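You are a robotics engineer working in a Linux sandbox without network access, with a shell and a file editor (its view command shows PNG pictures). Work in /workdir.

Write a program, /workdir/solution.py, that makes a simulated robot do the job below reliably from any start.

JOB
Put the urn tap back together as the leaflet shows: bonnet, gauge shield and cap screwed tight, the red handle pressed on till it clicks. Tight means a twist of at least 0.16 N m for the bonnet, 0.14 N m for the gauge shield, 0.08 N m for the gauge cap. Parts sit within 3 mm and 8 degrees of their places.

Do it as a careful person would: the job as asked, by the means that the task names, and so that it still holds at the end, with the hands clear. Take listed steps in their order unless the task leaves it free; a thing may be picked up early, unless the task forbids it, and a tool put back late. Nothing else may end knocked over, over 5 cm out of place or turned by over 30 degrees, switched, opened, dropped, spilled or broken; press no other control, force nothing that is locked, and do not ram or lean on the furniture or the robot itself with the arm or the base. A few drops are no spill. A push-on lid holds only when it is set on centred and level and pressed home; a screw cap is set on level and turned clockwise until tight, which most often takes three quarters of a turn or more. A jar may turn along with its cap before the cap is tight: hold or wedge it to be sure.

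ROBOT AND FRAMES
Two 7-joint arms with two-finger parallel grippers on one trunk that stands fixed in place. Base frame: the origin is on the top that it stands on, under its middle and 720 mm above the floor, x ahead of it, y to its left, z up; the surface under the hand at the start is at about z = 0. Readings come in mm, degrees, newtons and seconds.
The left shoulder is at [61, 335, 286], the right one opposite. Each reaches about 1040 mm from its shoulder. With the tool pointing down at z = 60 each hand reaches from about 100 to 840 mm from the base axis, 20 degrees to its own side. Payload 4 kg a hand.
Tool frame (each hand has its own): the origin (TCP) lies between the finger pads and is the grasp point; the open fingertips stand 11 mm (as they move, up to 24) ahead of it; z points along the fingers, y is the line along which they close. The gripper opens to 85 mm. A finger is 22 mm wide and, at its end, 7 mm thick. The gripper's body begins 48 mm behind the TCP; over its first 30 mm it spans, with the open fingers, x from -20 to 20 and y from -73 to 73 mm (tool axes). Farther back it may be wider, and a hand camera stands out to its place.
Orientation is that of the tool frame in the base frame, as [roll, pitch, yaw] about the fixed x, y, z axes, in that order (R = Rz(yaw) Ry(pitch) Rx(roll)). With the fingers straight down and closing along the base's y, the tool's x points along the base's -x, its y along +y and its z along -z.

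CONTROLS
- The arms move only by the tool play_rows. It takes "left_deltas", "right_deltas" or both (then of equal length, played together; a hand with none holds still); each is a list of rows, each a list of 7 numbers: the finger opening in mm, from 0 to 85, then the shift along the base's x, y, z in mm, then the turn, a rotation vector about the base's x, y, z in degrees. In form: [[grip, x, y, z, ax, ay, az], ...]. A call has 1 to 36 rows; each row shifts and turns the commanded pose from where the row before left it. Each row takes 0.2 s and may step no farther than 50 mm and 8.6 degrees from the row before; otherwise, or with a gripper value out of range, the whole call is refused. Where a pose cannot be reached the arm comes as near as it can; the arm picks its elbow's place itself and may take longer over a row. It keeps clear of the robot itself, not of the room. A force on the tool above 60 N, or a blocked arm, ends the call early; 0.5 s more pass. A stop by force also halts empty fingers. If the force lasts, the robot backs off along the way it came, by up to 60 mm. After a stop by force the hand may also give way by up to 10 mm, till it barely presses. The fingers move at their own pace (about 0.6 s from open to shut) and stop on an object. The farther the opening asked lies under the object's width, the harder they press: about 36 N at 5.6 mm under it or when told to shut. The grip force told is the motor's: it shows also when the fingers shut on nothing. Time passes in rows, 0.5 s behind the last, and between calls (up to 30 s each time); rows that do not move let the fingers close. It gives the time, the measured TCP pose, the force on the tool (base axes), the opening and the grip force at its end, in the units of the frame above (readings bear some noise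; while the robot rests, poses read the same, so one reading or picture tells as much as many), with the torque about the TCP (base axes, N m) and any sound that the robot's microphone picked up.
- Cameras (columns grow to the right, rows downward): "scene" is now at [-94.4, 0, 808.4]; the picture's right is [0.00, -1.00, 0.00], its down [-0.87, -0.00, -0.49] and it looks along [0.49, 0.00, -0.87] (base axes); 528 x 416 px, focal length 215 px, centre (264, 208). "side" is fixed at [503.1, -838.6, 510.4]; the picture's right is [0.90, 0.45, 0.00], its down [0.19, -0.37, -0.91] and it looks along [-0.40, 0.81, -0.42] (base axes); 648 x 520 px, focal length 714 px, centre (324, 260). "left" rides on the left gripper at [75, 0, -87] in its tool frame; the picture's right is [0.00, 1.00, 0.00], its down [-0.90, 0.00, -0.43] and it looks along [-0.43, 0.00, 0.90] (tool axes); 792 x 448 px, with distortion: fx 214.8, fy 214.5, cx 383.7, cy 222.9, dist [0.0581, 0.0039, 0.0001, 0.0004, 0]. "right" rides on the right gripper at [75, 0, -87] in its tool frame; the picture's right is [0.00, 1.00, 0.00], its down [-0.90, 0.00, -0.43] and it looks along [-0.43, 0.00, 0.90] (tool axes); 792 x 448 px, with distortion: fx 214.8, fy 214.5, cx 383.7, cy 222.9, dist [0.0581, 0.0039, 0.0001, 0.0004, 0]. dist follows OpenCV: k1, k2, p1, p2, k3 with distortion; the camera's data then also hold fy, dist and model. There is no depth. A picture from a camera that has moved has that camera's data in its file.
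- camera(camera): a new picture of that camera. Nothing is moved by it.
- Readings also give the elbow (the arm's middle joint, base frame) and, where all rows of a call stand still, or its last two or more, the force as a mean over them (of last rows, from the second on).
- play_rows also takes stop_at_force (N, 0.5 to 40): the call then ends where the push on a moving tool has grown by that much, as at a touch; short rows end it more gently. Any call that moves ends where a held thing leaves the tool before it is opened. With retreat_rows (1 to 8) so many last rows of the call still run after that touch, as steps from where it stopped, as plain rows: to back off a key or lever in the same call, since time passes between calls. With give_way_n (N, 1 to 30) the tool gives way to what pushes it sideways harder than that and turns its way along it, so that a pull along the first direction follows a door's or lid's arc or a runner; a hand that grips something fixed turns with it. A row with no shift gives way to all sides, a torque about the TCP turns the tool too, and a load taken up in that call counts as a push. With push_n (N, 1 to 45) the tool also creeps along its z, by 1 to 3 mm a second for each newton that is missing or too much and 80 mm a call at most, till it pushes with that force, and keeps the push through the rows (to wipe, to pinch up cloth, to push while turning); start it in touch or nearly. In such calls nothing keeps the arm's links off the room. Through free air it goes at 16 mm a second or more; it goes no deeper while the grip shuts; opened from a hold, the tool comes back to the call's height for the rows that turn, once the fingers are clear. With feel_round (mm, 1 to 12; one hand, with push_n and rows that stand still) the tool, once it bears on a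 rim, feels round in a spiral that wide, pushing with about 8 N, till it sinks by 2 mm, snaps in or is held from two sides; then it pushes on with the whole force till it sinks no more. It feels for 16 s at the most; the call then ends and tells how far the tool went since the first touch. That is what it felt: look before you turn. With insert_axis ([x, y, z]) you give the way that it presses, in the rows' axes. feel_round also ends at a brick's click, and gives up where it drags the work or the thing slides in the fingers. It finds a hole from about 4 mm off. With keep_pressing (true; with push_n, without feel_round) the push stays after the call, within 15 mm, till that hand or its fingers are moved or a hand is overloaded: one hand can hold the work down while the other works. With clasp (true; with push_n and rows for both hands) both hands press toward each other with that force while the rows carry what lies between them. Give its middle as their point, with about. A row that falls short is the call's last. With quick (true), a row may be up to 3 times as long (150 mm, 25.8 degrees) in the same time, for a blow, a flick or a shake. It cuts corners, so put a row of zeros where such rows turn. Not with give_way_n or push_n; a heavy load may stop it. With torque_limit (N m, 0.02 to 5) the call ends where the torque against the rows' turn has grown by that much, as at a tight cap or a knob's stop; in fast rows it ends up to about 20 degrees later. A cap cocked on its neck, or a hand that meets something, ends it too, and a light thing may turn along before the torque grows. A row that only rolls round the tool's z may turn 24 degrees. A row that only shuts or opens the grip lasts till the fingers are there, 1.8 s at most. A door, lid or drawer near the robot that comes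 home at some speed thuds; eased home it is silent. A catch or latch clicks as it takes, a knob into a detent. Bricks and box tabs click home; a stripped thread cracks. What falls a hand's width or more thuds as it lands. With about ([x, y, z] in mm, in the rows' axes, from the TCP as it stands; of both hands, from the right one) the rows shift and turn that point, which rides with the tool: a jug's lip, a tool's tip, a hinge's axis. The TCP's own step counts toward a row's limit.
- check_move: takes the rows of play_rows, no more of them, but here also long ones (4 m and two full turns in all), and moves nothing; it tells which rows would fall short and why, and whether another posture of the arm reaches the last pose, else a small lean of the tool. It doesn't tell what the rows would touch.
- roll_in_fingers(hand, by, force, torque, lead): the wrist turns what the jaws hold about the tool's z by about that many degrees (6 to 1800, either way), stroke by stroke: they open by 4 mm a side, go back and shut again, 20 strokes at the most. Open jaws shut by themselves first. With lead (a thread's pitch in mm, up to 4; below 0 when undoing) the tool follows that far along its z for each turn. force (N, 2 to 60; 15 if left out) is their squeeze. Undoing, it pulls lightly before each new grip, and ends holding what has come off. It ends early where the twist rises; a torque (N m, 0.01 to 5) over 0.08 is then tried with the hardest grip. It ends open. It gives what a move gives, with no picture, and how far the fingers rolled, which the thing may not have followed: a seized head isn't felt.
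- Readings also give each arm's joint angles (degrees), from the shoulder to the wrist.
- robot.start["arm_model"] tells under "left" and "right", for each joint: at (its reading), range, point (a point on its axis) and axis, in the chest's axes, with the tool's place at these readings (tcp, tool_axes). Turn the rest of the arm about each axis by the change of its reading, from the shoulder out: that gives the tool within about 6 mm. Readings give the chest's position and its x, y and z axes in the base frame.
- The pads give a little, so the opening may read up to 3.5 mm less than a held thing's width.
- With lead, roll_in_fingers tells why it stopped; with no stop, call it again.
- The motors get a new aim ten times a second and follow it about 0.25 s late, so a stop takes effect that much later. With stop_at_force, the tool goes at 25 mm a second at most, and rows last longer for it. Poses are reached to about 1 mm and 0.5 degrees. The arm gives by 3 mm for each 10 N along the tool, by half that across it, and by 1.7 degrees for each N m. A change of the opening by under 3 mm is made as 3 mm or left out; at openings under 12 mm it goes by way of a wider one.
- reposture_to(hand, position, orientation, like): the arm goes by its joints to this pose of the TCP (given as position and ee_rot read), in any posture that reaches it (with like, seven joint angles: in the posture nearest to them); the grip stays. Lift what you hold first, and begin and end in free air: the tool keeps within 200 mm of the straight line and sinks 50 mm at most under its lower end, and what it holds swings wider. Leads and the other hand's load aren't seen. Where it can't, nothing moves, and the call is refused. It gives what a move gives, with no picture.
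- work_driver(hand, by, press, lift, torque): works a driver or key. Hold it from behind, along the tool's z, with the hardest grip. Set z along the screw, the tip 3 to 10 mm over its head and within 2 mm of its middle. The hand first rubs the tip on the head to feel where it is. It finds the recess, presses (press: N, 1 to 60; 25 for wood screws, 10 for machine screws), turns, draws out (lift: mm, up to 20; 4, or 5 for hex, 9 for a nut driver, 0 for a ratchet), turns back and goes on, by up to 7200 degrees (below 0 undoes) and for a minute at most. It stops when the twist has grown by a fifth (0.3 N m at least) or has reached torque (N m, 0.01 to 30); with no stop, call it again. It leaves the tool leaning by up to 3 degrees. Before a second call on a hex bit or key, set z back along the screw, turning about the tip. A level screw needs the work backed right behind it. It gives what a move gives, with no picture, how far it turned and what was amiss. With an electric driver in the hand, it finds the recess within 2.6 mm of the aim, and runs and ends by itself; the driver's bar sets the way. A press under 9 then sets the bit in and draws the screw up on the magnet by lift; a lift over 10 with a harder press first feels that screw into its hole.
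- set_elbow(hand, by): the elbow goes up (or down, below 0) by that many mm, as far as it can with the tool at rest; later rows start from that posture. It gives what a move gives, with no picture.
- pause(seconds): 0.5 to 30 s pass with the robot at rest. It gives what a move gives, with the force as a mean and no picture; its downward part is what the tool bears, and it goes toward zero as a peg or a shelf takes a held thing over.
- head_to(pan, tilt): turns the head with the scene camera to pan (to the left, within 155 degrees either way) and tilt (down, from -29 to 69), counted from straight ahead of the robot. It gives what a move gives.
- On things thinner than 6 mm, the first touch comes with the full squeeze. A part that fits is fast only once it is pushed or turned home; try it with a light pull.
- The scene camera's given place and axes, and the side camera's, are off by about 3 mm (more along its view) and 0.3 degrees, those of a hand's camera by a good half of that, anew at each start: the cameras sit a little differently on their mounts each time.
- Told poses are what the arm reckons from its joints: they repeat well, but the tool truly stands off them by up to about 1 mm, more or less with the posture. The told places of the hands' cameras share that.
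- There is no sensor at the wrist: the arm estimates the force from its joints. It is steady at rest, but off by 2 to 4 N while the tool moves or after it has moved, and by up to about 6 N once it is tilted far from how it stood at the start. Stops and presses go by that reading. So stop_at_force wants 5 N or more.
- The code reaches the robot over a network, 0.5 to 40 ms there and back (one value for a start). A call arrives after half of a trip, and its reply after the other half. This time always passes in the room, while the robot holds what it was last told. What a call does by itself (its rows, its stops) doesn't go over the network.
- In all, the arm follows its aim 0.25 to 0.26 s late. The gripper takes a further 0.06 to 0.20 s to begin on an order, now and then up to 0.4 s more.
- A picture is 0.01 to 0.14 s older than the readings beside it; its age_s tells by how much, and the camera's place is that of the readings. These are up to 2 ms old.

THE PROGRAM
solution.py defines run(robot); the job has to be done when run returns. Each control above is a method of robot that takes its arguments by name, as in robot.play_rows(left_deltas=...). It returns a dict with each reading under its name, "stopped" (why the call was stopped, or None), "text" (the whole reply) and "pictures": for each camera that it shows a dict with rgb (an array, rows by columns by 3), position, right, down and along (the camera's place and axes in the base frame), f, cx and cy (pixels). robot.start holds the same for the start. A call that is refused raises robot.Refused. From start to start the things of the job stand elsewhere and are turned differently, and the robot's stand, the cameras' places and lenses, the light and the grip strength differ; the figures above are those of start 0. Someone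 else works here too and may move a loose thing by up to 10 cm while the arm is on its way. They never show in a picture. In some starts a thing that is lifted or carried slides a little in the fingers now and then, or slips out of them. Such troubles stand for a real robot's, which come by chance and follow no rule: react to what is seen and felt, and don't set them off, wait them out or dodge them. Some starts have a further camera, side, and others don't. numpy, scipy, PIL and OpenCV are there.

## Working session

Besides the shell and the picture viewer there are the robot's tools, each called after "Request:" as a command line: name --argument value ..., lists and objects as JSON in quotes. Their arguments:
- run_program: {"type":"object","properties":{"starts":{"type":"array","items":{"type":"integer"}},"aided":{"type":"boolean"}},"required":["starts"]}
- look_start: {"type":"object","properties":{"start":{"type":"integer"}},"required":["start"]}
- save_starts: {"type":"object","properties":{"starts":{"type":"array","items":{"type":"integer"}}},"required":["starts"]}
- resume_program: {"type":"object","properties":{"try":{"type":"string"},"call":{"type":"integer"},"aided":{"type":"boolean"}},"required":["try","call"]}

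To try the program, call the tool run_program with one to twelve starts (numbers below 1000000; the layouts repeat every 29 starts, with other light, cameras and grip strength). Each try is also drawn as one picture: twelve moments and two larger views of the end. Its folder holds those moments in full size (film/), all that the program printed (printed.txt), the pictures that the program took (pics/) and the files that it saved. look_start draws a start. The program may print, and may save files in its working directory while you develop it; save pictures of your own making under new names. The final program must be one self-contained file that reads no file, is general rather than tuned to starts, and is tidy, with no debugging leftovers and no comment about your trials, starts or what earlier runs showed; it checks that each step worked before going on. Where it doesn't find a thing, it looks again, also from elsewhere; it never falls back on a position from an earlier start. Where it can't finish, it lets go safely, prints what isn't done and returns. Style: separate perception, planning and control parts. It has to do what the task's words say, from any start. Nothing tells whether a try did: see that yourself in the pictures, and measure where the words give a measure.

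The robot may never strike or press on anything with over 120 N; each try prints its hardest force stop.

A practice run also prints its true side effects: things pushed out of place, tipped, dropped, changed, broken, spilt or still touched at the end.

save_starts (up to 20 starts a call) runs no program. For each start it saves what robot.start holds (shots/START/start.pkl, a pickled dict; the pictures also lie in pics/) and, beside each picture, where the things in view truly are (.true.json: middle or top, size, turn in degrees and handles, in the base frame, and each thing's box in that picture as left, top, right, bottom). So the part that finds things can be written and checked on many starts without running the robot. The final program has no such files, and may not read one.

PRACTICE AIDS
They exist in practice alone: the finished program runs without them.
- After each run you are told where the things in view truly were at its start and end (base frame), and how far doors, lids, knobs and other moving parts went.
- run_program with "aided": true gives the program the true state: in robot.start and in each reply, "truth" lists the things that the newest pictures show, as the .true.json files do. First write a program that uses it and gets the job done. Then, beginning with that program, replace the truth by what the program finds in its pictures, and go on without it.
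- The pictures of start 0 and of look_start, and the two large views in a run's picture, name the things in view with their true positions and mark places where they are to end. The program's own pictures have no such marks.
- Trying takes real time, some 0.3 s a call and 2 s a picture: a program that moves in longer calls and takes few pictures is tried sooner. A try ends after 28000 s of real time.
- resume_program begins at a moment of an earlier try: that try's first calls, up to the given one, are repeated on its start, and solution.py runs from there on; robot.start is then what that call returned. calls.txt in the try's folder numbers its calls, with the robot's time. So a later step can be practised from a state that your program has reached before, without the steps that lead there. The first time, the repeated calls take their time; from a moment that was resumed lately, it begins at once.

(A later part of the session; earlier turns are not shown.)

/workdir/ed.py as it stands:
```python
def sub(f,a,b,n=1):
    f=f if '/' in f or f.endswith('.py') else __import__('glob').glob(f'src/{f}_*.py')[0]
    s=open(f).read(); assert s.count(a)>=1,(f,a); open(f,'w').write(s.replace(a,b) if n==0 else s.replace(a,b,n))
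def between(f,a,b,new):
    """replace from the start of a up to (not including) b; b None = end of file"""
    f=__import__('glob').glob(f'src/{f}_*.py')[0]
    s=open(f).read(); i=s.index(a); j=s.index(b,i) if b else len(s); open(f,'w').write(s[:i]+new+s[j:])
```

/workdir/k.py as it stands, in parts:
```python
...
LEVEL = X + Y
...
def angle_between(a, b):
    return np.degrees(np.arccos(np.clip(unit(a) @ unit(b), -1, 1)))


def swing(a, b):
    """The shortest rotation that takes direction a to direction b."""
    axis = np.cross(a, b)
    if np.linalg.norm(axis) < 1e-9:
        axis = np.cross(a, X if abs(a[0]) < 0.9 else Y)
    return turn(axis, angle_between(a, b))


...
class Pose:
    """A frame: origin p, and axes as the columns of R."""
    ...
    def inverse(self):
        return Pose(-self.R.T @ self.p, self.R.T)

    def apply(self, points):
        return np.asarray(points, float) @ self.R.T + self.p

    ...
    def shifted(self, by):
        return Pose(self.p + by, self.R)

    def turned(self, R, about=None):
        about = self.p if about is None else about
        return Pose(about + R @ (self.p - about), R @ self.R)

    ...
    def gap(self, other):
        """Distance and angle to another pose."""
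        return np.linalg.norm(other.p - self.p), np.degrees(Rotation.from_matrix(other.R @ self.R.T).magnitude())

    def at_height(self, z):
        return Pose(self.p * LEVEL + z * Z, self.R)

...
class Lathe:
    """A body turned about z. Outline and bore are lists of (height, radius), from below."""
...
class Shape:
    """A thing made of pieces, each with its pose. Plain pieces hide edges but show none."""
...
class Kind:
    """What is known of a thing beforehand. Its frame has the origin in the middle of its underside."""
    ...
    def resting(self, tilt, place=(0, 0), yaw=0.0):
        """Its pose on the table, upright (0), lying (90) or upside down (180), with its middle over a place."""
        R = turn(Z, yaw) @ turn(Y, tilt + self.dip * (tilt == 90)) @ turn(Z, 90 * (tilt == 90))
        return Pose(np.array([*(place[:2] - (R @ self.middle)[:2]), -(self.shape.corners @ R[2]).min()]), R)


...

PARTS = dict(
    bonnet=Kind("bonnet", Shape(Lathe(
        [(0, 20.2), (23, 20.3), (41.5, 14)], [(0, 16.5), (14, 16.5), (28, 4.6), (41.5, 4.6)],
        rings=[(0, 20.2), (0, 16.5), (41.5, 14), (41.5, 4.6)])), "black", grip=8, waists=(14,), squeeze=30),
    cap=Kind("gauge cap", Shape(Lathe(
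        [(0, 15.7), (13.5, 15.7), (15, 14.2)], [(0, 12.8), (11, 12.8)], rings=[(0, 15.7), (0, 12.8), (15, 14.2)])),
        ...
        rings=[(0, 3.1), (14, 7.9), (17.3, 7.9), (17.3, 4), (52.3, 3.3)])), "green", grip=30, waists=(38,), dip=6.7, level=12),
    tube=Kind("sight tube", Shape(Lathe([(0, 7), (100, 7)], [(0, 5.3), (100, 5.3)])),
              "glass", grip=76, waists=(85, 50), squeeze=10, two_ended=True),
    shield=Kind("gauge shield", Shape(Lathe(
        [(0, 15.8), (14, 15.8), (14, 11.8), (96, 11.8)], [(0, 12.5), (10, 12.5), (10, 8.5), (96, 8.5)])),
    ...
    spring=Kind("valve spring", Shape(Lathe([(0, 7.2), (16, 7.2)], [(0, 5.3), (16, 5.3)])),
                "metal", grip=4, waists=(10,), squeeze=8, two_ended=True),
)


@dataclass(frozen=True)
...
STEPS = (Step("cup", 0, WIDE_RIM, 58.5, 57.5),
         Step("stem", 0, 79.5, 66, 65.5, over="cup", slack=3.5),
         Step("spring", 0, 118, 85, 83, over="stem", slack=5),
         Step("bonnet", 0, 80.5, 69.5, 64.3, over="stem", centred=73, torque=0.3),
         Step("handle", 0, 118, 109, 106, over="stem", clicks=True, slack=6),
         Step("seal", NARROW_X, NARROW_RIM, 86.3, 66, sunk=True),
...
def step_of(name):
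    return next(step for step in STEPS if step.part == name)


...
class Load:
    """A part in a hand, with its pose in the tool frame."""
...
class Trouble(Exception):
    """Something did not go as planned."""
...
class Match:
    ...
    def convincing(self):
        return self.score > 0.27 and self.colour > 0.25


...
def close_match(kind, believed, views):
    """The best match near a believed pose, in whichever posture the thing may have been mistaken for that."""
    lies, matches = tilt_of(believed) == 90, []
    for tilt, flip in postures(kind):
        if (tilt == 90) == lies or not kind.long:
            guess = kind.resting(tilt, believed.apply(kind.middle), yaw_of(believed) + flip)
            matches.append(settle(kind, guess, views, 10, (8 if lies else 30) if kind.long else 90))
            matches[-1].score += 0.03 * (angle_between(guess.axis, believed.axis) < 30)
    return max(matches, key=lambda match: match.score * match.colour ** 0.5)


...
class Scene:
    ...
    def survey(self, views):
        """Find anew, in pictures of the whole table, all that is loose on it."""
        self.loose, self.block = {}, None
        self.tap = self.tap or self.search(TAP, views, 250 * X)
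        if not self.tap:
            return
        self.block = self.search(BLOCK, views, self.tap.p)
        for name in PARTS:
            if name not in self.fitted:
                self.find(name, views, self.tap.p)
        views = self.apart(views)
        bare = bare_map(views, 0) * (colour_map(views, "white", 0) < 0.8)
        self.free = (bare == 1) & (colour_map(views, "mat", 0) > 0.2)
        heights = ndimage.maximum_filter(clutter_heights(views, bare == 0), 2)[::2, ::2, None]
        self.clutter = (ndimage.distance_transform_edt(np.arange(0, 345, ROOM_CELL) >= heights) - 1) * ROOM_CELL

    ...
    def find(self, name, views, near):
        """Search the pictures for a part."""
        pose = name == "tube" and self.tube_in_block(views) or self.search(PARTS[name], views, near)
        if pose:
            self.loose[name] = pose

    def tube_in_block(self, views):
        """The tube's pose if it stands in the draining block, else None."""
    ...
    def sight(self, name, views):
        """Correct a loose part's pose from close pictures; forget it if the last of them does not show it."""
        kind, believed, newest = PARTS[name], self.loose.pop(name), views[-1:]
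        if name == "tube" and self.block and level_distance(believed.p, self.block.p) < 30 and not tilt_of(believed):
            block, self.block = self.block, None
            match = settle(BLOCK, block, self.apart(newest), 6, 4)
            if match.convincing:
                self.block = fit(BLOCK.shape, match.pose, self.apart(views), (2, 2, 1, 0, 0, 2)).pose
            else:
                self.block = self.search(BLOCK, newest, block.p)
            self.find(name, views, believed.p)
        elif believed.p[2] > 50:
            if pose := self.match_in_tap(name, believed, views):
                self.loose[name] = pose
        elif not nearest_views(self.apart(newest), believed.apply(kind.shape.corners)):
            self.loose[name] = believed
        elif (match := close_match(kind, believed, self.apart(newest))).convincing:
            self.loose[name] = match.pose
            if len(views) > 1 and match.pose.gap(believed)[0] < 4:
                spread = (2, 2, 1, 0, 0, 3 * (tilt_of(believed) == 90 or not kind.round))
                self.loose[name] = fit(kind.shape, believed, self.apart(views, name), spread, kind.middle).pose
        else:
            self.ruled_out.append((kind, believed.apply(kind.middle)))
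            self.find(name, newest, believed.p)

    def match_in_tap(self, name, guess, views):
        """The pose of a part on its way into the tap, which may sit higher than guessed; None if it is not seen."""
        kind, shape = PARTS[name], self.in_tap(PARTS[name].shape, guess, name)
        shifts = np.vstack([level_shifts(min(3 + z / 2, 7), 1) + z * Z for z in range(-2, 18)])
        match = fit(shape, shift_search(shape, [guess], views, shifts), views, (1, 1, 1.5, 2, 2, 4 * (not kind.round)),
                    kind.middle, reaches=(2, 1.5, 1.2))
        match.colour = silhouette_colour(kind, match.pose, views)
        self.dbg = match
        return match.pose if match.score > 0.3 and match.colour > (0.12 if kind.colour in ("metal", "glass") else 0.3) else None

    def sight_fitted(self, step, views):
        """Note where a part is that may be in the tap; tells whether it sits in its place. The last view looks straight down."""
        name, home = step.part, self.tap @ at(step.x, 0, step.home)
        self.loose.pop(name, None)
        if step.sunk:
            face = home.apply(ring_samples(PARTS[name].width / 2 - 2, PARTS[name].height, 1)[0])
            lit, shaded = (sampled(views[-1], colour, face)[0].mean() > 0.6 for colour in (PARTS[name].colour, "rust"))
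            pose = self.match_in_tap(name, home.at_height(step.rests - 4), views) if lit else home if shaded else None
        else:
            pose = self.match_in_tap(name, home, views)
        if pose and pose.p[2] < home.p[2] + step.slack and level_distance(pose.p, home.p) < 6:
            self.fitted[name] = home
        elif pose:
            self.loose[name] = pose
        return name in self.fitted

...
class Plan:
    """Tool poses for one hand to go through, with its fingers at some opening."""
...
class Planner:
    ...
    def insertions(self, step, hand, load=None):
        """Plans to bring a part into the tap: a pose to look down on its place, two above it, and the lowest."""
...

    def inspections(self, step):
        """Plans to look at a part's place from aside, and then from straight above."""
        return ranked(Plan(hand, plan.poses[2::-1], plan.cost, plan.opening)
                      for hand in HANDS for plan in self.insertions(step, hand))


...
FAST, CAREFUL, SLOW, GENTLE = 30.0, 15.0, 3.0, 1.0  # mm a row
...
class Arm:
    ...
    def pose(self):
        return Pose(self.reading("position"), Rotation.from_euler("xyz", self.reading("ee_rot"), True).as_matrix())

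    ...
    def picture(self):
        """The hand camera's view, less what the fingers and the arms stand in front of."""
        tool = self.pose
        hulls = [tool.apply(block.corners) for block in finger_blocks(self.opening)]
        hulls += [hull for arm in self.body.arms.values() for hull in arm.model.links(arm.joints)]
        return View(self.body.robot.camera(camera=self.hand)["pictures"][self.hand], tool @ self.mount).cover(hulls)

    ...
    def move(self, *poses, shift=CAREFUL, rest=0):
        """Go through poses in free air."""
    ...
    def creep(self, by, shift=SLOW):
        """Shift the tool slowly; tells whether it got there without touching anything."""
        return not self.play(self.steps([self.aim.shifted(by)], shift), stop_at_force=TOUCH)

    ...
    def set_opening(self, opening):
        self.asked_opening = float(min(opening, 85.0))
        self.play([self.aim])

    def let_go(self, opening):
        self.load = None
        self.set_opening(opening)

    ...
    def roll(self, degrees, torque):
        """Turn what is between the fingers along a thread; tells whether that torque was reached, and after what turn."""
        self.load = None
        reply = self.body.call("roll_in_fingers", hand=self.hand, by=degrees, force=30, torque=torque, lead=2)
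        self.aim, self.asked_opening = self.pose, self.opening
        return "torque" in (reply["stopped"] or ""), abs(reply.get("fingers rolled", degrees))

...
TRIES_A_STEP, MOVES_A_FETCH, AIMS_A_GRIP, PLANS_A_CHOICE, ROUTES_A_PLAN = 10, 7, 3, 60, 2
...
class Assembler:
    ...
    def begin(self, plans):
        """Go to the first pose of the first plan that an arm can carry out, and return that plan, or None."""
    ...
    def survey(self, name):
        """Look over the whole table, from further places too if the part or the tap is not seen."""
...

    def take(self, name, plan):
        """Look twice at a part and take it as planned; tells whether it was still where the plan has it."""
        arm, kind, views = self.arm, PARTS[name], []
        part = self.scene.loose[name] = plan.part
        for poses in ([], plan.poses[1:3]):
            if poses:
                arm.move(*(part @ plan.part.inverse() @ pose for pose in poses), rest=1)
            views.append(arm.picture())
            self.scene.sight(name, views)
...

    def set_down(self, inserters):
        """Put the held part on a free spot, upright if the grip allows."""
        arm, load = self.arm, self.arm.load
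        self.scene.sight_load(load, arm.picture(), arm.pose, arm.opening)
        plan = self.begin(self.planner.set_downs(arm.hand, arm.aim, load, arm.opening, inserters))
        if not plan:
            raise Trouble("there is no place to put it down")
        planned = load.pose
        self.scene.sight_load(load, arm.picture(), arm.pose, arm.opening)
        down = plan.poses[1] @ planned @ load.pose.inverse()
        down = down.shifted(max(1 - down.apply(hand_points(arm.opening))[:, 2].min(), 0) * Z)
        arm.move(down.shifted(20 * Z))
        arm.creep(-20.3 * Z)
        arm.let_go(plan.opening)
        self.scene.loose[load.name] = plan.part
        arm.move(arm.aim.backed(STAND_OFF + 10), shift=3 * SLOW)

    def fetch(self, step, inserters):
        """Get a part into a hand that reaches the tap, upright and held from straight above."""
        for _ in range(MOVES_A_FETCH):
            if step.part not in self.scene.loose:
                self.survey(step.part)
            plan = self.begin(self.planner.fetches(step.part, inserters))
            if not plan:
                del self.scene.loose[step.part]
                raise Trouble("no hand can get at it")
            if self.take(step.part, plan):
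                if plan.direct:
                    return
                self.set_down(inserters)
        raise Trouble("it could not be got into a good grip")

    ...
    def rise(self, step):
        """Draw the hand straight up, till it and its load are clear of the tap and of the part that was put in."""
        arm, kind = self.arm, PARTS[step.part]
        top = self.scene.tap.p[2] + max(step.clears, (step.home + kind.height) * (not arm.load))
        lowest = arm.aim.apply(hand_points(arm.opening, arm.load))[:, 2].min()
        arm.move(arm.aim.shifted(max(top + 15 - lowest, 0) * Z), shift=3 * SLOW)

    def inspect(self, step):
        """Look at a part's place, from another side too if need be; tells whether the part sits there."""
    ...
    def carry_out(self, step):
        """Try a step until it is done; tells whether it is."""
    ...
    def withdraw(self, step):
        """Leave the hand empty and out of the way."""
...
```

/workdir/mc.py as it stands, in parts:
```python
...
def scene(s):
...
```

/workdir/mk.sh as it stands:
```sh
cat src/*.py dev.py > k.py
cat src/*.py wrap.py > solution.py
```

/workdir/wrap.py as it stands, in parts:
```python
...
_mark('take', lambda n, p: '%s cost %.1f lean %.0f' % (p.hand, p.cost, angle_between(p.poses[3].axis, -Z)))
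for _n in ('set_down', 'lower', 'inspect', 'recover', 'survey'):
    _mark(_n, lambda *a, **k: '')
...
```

```bash
cd /workdir && cp -r src src_bak_037 && python - <<'E'
from ed import *
# glare
sub('e','''        return self.score > 0.27 and self.colour > 0.25
''','''        """Edges and colour bear it out, or the edges do so well that the colour may be lost in glare."""
        return self.score > 0.27 and self.colour > 0.25 or self.score > 0.7 and self.colour > 0.05
''')
sub('g','''    return max(matches, key=lambda match: match.score * match.colour ** 0.5)''',
'''    return max(matches, key=lambda match: match.score * (match.colour + 0.1) ** 0.5)''')
between('g','        self.dbg = match\n','    def sight_fitted','''        self.dbg = match
        seen = match.score > kind.least_score and match.colour > 0.12 if kind.colour in ("metal", "glass") else match.convincing
        return match.pose if seen else None

''')
sub('g','''        seen = match.score > kind.least_score and match.colour > 0.12 if kind.colour in ("metal", "glass") else match.convincing
''','''        faint = kind.colour in ("metal", "glass")
        seen = match.score > (0.45 if kind.long else 0.3) and match.colour > 0.12 if faint else match.convincing
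''')
# search order
sub('c','''    tube=Kind("sight tube", Shape(Lathe([(0, 7), (100, 7)], [(0, 5.3), (100, 5.3)])),
              "glass", grip=76, waists=(85, 50), squeeze=10, two_ended=True),
''','')
sub('c','''                "metal", grip=4, waists=(10,), squeeze=8, two_ended=True),
''','''                "metal", grip=4, waists=(10,), squeeze=8, two_ended=True),
    tube=Kind("sight tube", Shape(Lathe([(0, 7), (100, 7)], [(0, 5.3), (100, 5.3)])),
              "glass", grip=76, waists=(85, 50), squeeze=10, two_ended=True),
''')
sub('c','PARTS = dict(\n','PARTS = dict(  # in the order in which they are looked for, the plainest to see first\n')
sub('g','''        for name in PARTS:
            if name not in self.fitted:
                self.find(name, views, self.tap.p)
''','''        if "tube" not in self.fitted and (pose := self.tube_in_block(views)):
            self.loose["tube"] = pose
        for name in PARTS:
            if name not in self.fitted and name not in self.loose:
                self.find(name, views, self.tap.p)
''')
sub('g','''        elif believed.p[2] > 50:
            if pose := self.match_in_tap(name, believed, views):
                self.loose[name] = pose
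''','')
sub('g','''            self.ruled_out.append((kind, believed.apply(kind.middle)))
            self.find(name, newest, believed.p)
''','''            self.rule_out(name, believed)
            self.find(name, newest, believed.p)

    def rule_out(self, name, pose):
        """Note that what was taken for a part did not turn out to be it."""
        self.ruled_out.append((PARTS[name], pose.apply(PARTS[name].middle)))
''')
# planner
sub('i','''    def inspections(self, step):''','''    def extractions(self, step, part, hands):
        """Plans to take a part out of the tap again: a pose beside its place, two above the part, and the grip."""
        off = part.p - self.scene.tap.apply([step.x, 0, step.rests])
        for plan in ranked(plan for hand in hands for plan in self.insertions(step, hand)):
            look, *above, lowest = plan.poses
            yield Plan(plan.hand, [look, *(pose.shifted(off * LEVEL) for pose in above),
                                   lowest.shifted(off * LEVEL + max(off[2], 1) * Z)], plan.cost, plan.opening)

    def inspections(self, step):''')
# job
between('p','    def take(self, name, plan):','    def set_down(self','''    def grasp(self, name, part, grip):
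        """Go slowly to the grip, close the fingers on a part that has this pose, and return the load."""
        arm, kind, opening = self.arm, PARTS[name], self.arm.opening
        if not arm.creep(grip.p - arm.aim.p) and arm.pose.gap(grip)[0] > 2.5:
            raise Trouble("the fingers met something on their way to it")
        arm.set_opening(kind.squeeze)
        self.scene.loose.pop(name, None)
        if not (arm.holds and kind.width - 5 < arm.opening < opening - 5):
            raise Trouble("the fingers did not close on it")
        held = arm.pose.inverse() @ part
        held = held.turned(swing(held.axis, held.axis * [1, 0, 1]))
        return Load(name, Pose(held.p * [1, 0, 1], held.R))

    def take(self, name, plan):
        """Look twice at a part and take it as planned; tells whether it was still where the plan has it."""
        arm, views = self.arm, []
        part = self.scene.loose[name] = plan.part
        for poses in ([], plan.poses[1:3]):
            if poses:
                arm.move(*(part @ plan.part.inverse() @ pose for pose in poses), rest=1)
            views.append(arm.picture())
            self.scene.sight(name, views)
            part = self.scene.loose.get(name)
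            if not part or part.gap(plan.part)[0] > 4 or angle_between(part.axis, plan.part.axis) > 5:
                return False
        near, grip, lifted, out = (part @ plan.part.inverse() @ pose for pose in plan.poses[2:])
        arm.move(near)
        arm.load = self.grasp(name, part, grip)
        arm.move(lifted, shift=2 * SLOW)
        arm.move(out, rest=1)
        return True

    def take_back(self, step, inserters):
        """Take a part that is not right in the tap, and lift it out."""
        part = self.scene.loose.pop(step.part)
        plan = self.begin(self.planner.extractions(step, part, inserters))
        if not plan:
            raise Trouble("no hand can get at it")
        arm = self.arm
        arm.move(*plan.poses[1:3])
        load = self.grasp(step.part, part, plan.poses[3])
        if step.torque:
            arm.roll(-1500, torque=1)
            arm.set_opening(load.kind.squeeze)
        arm.load = load
        arm.move(arm.aim.shifted(10 * Z), shift=SLOW)
        self.rise(step)

''')
sub('p','''        for _ in range(MOVES_A_FETCH):
            if step.part not in self.scene.loose:''','''        if step.part in self.scene.loose and self.scene.loose[step.part].p[2] > 50:
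            self.take_back(step, inserters)
            return
        for _ in range(MOVES_A_FETCH):
            if step.part not in self.scene.loose:''')
sub('p','''        raise Trouble("it could not be got into a good grip")''','''        if step.part in self.scene.loose:
            self.scene.rule_out(step.part, self.scene.loose.pop(step.part))
        raise Trouble("it could not be got into a good grip")''')
sub('wrap.py',"for _n in ('set_down', 'lower',","for _n in ('take_back', 'set_down', 'lower',")
E
sh mk.sh; python -c "import k"; cat mc.py | head -60; ls t*.py | tr '\n' ' '; grep -n "slipped" -B12 runs/034_start6/trace.txt | cut -c1-220 | head -60
```

```text
from k import *
from tab2 import truth
import t22
A=t22.A; taps=pickle.load(open('v/taps.pkl','rb')); base=t22.scene(7)
def scene(s):
    T,O=truth(s); sc=Scene([A[h].foot for h in HANDS])
    sc.tap=t22.scene(24).tap if s==24 else Pose(*taps[s])
    L=np.array(T['leaflet']['centre']); 
    if L[1]<-500: L=sc.tap.p+[223,-48,0]
    x,y=GROUND[::2,::2,0],GROUND[::2,::2,1]
    h=np.where((abs(x-L[0])<110)&(abs(y-L[1])<215),np.clip(10+1.4*(x-L[0]+110),45,280),0)
    off=sc.tap.p[:2]-[230,-11]
    h=np.maximum(h,45*((x-off[0]>190)&(x-off[0]<400)&(y-off[1]<-375))); h=np.maximum(h,45*((x<330)&(y-off[1]>430)&(x>30)&(s!=24)))
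    sc.clutter=(ndimage.distance_transform_edt(np.arange(0,345,ROOM_CELL)>=h[...,None])-1)*ROOM_CELL
    sc.free=(np.kron(h,np.ones((2,2)))==0)[:GROUND.shape[0],:GROUND.shape[1]]&(GROUND[...,0]>-40)&(GROUND[...,1]<400)
    for n,k in PARTS.items():
        c=np.array(T[n]['centre'],float)
        if n=='tube':
            R=turn(Z,T[n]['yaw']); sc.block=Pose(c*LEVEL-R@[25,0,0],R); sc.loose[n]=sc.block@TUBE_IN_BLOCK
        else: sc.loose[n]=k.resting(90*(T[n]['tilt']>45),c,T[n]['yaw']-90)
    return sc
def desc(p):
    g=p.poses[3] if len(p.poses)>3 else p.poses[1]; pol=A[p.hand].polar(g)
    return '%s c%.1f w%.0f d%.0f tw%.0f l%.0f r%.0f'%(p.hand[0],p.cost,pol[0],pol[1],pol[5],angle_between(g.axis,-Z),57*g.R[2,1])
def dry(sc,verbose=False,only=None):
    P=Planner(sc,A); outs=[]
    for step in STEPS:
        n=step.part; k=PARTS[n]; bad=False
        if not only or n in only:
          I={h:P.insertions(step,h) for h in HANDS}; ins=[h for h in HANDS if I[h]]
          out=n+' %s ins:'%sc.loose[n].apply(k.middle)[:2].round()+''.join(h[0] for h in ins); bad=not ins
          for it in range(4):
            D=list(islice(P.fetches(n,ins),1))
            if not D: out+=' | NONE'; bad=True; break
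            p=D[0]; out+=(' | direct ' if p.direct else ' | take ')+desc(p); bad|=p.cost>(4.5 if p.direct else 12)
            if p.direct: break
            load=Load(n,p.poses[3].inverse()@p.part); del sc.loose[n]
            q=next(P.set_downs(p.hand,p.poses[5],load,p.opening-14,ins),None)
            if not q: out+=' NO SETDOWN'; bad=True; break
            out+=' down %s t%d'%(q.part.p[:2].round(),tilt_of(q.part)); sc.loose[n]=q.part
          if bad or verbose: outs.append(out)
        sc.loose.pop(n,None); sc.fitted[n]=sc.tap@at(step.x,0,step.home)
    return outs
if __name__=='__main__':
    for s in map(int,sys.argv[1:]):
        t=time.time()
        for o in dry(scene(s)): print(s,o,flush=True)
t1.py t10.py t11.py t12.py t13.py t14.py t15.py t16.py t17.py t18.py t19.py t2.py t20.py t21.py t22.py t3.py t30.py t31.py t32.py t33.py t4.py t40.py t41.py t42.py t43.py t44.py t45.py t46.py t47.py t48.py t49.py t5.py t50.py t51.py t6.py t60.py t61.py t62.py t63.py t64.py t65.py t7.py t8.py t9.py tab.py tab2.py 114-105  186.9 PIC 22 left
115-105  186.9 E6 SIGHT 0.3s cup [  -6.  -145.3   11.1] tilt 0 yaw 0 TRUE [-6.0, -146.0, 11.0] tilt 0 (n105)
116-106  189.7 l play (10, array([-18.8, -73. , -45.2]))  -> [  -6.  -145.6   83. ] F [-1.6 -0.5  0.3] w 35.3 0.0 q [77, 43, -33, 96, 29, 49, -17]   
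117-107  189.7 PIC 23 left
118-107  189.7 E7 SIGHT 0.3s cup [  -6.1 -145.3   10.4] tilt 0 yaw 0 TRUE [-6.0, -146.0, 11.0] tilt 0 (n107)
119-108  190.8 l play (1, array([-0.1,  0. , -0.7]))  -> [  -5.7 -145.7   82.2] F [-2.5 -0.1 -0.2] w 35.3 0.0 q [77, 43, -33, 96, 29, 49, -17]   
120-109  194.3 l play (15, array([  0.,   0., -45.])) {'stop_at_force': 6.0} -> [  -6.2 -145.1   36.8] F [-0.8  0.9  0.2] w 35.3 0.0 q [79, 47, -30, 98, 32, 43, -20]   
121-110  195.2 l play (1, array([0., 0., 0.]))  -> [  -6.4 -145.2   38. ] F [-0.1  1.   1.1] w 19.4 2.5 q [79, 47, -30, 98, 32, 43, -20]   
122-111  196.0 l play (1, array([0., 0., 4.]))  -> [  -5.9 -145.4   41.4] F [-0.5 -0.3 -1.2] w 19.4 2.4 q [79, 47, -30, 98, 32, 44, -19]   
123-112  197.3 l play (4, array([ 0.,  0., 45.]))  -> [  -6.  -145.6   87. ] F [-0.9  0.5  0.4] w 19.4 1.6 q [77, 43, -33, 96, 28, 50, -17]   
124-114  198.9 l play (4, array([ 0.,  0., 50.]))  -> [  -6.2 -144.7  136.7] F [-1.7  0.  -1.5] w 19.4 1.9 q [76, 38, -35, 93, 25, 56, -14]   
125-115  200.8 l play (13, array([198.8, 270. ,   0. ]))  -> [111.2 -53.  136.7] F [-1.3 -1.7 -0.9] w 18.2 0.1 q [58, 28, -34, 112, 21, 47, -15] stopped in row 6 (left hand): the held thing left the tool; the commanded p
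126:115  200.8 !! TROUBLE in assemble it has slipped out of the fingers
--
286-251  388.3 l play (1, array([ 0. ,  0. , -1.5])) {'stop_at_force': 6.0} -> [229.8  59.7 117.6] F [-1.5 -0.6 -2. ] w 19.8 2.2 q [34, 22, -30, 125, 18, 37, -16]   
287-252  389.0 l play (1, array([ 0.2, -0.1, -1.8])) {'stop_at_force': 6.0} -> [229.9  60.  115.6] F [-0.1 -0.3 -0.1] w 19.4 1.4 q [34, 22, -29, 125, 18, 37, -16]   
288-253  389.7 l play (1, array([ 0.2, -0.3, -1.3])) {'stop_at_force': 6.0} -> [230.8  60.  114.3] F [-2.  -0.6 -0.2] w 19.8 2.5 q [34, 23, -29, 125, 18, 37, -16]   
289-254  390.4 l play (1, array([-0.4, -0.3, -1.5])) {'stop_at_force': 6.0} -> [229.8  58.7 113.2] F [-0.1 -0.3 -0.6] w 19.4 2.1 q [35, 23, -29, 125, 19, 36, -16]   
290-255  391.4 l play (2, array([0.4, 0.8, 8.6]))  -> [230.3  60.  122. ] F [ 0.8 -2.6 -0.8] w 19.8 2.9 q [34, 22, -30, 124, 17, 38, -15]   
291-256  392.1 l play (1, array([-0.1, -0.2, -1.7])) {'stop_at_force': 6.0} -> [230.4  60.  120.2] F [-0.7 -1.  -0.4] w 19.4 1.9 q [34, 22, -30, 124, 18, 38, -15]   
292-257  392.8 l play (1, array([-0.1, -0.3, -1.4])) {'stop_at_force': 6.0} -> [230.5  59.6 118.7] F [0.4 0.4 0.1] w 19.4 1.9 q [34, 22, -30, 125, 18, 37, -16]   
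293-258  393.5 l play (1, array([ 0. ,  0. , -1.4])) {'stop_at_force': 6.0} -> [229.6  59.5 117.4] F [0.4 1.1 0.1] w 19.8 2.5 q [34, 22, -30, 125, 18, 37, -16]   
294-259  394.2 l play (1, array([ 0.4,  0. , -1.6])) {'stop_at_force': 6.0} -> [230.5  59.5 115.5] F [-1.   0.1 -0.1] w 19.8 1.8 q [34, 22, -29, 125, 18, 37, -16]   
295-260  395.0 l play (1, array([ 0. ,  0. , -1.2])) {'stop_at_force': 6.0} -> [230.3  59.5 114.3] F [-1.1  0.4 -0.2] w 19.4 1.4 q [35, 23, -29, 125, 18, 37, -16]   
296-261  395.7 l play (1, array([ 0. ,  0. , -1.5])) {'stop_at_force': 6.0} -> [230.5  59.5 113. ] F [-0.5  0.1  1.2] w 19.4 2.1 q [35, 23, -29, 125, 19, 36, -16]   
297-262  397.5 l play (6, array([  0. ,   0. , -16.2])) {'stop_at_force': 6.0} -> [230.4  58.9 102.8] F [-1.5  0.   4. ] w 18.2 0.4 q [36, 24, -28, 126, 20, 34, -18] stopped in row 6 (left hand): the force on the tool ch
298:262  397.5 !! TROUBLE in lower it has slipped out of the fingers
299:262  397.5 !! TROUBLE in assemble it has slipped out of the fingers
```

```bash
cd /workdir && cat > pre2.py <<'E'
def go(job,robot):
    global TRIES_A_STEP
    TRIES_A_STEP=4
    arm=job.arms['right']; arm.asked_opening=10; job.arm=arm
    arm.move(arm.aim.at_height(260)); arm.move(arm.aim.shifted([90,-130,0])); arm.move(arm.aim.at_height(120)); arm.creep(-19.5*Z); place=arm.pose.p.copy(); arm.let_go(28); arm.move(arm.aim.shifted(60*Z))
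    del job.scene.fitted['seal']; job.scene.loose={}
    job.survey('cap'); job.scene.loose.pop('seal',None)
    print('tube found', job.scene.loose.get('tube') and job.scene.loose['tube'].p, place)
    job.scene.loose['tube']=PARTS['tube'].resting(0,place)
    step=step_of('seal'); print('inspect',job.inspect(step),'seal' in job.scene.loose)
    for st in STEPS[5:]:
        ok=job.carry_out(st); print(st.part,ok)
        if not ok: break
    job.withdraw(STEPS[-1])
E
python mkres.py 34 6 702 pre2.py
```

```text
(no output)
```

Request:
resume_program --try "runs/034_start6" --call 702 --aided true

```text
start 6: the program ran to its end; ended at 1902 s after 425 calls; force stops 0; side effects: none; picture: runs/038_start6/film.png
truly, at the start (base frame, mm): seat cup middle [61.0, -127.0, 11.0], turned 77.0 degrees; valve stem middle [181.0, 155.0, 26.0], turned 26.0 degrees; valve spring middle [150.0, -183.0, 8.0], turned -127.0 degrees; gauge seal middle [302.0, -302.0, 4.0], turned -96.0 degrees; sight tube middle [260.0, 171.0, 54.0], turned -110.0 degrees; bonnet middle [83.0, 71.0, 21.0], turned -40.0 degrees; tap handle middle [108.0, 229.0, 9.0], turned 64.0 degrees; gauge shield middle [255.0, 321.0, 14.0], turned 51.0 degrees; gauge cap middle [213.0, -195.0, 8.0], turned -145.0 degrees; leaflet middle [453.0, 11.0, 133.0], turned -91.0 degrees; spacer bush middle [335.0, -332.0, 8.0], turned -91.0 degrees; draining block middle [269.0, 194.0, 9.0], turned -110.0 degrees; wash jet middle [267.0, -339.0, 17.0], turned -91.0 degrees; wash jet middle [267.0, -383.0, 17.0], turned -91.0 degrees; wash jet middle [222.0, -339.0, 17.0], turned -91.0 degrees; thrust washer middle [335.0, -397.0, 3.0], turned -91.0 degrees
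truly, at the end (base frame, mm): gauge seal middle [229.0, -8.0, 70.0], turned -9.0 degrees; sight tube middle [230.0, -9.0, 124.0], turned -135.0 degrees; bonnet middle [230.0, 59.0, 85.0], turned 64.0 degrees; tap handle middle [231.0, 60.0, 132.0], turned -91.0 degrees; gauge shield middle [229.0, -9.0, 130.0], turned 68.0 degrees; gauge cap middle [229.0, -9.0, 180.0], turned -11.0 degrees; leaflet middle [505.0, -639.0, 133.0], turned -91.0 degrees; wash arm middle [280.0, -636.0, 13.0], turned -91.0 degrees; rinse arm middle [352.0, -637.0, 10.0], turned -91.0 degrees; folded blue t-shirt middle [160.0, 613.0, 31.0], turned -89.0 degrees; folded blue t-shirt middle [161.0, 604.0, 10.0], turned -92.0 degrees; clean-out stopper middle [260.0, -933.0, 17.0], turned -91.0 degrees; nozzle block middle [215.0, -911.0, 8.0], turned -91.0 degrees; wash jet middle [267.0, -383.0, 17.0], turned -91.0 degrees; thrust washer middle [335.0, -397.0, 3.0], turned -91.0 degrees; wash jet middle [222.0, -383.0, 17.0], turned -91.0 degrees
tube found [365.  145.    6.7] [ 318.3 -137.6  100.9]
inspect False True
gauge seal: it has slid in the fingers
seal True
tube True
shield True
gauge cap: it has slipped out of the fingers
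cap True
calls 425 t 1901.7 cpu 42
```

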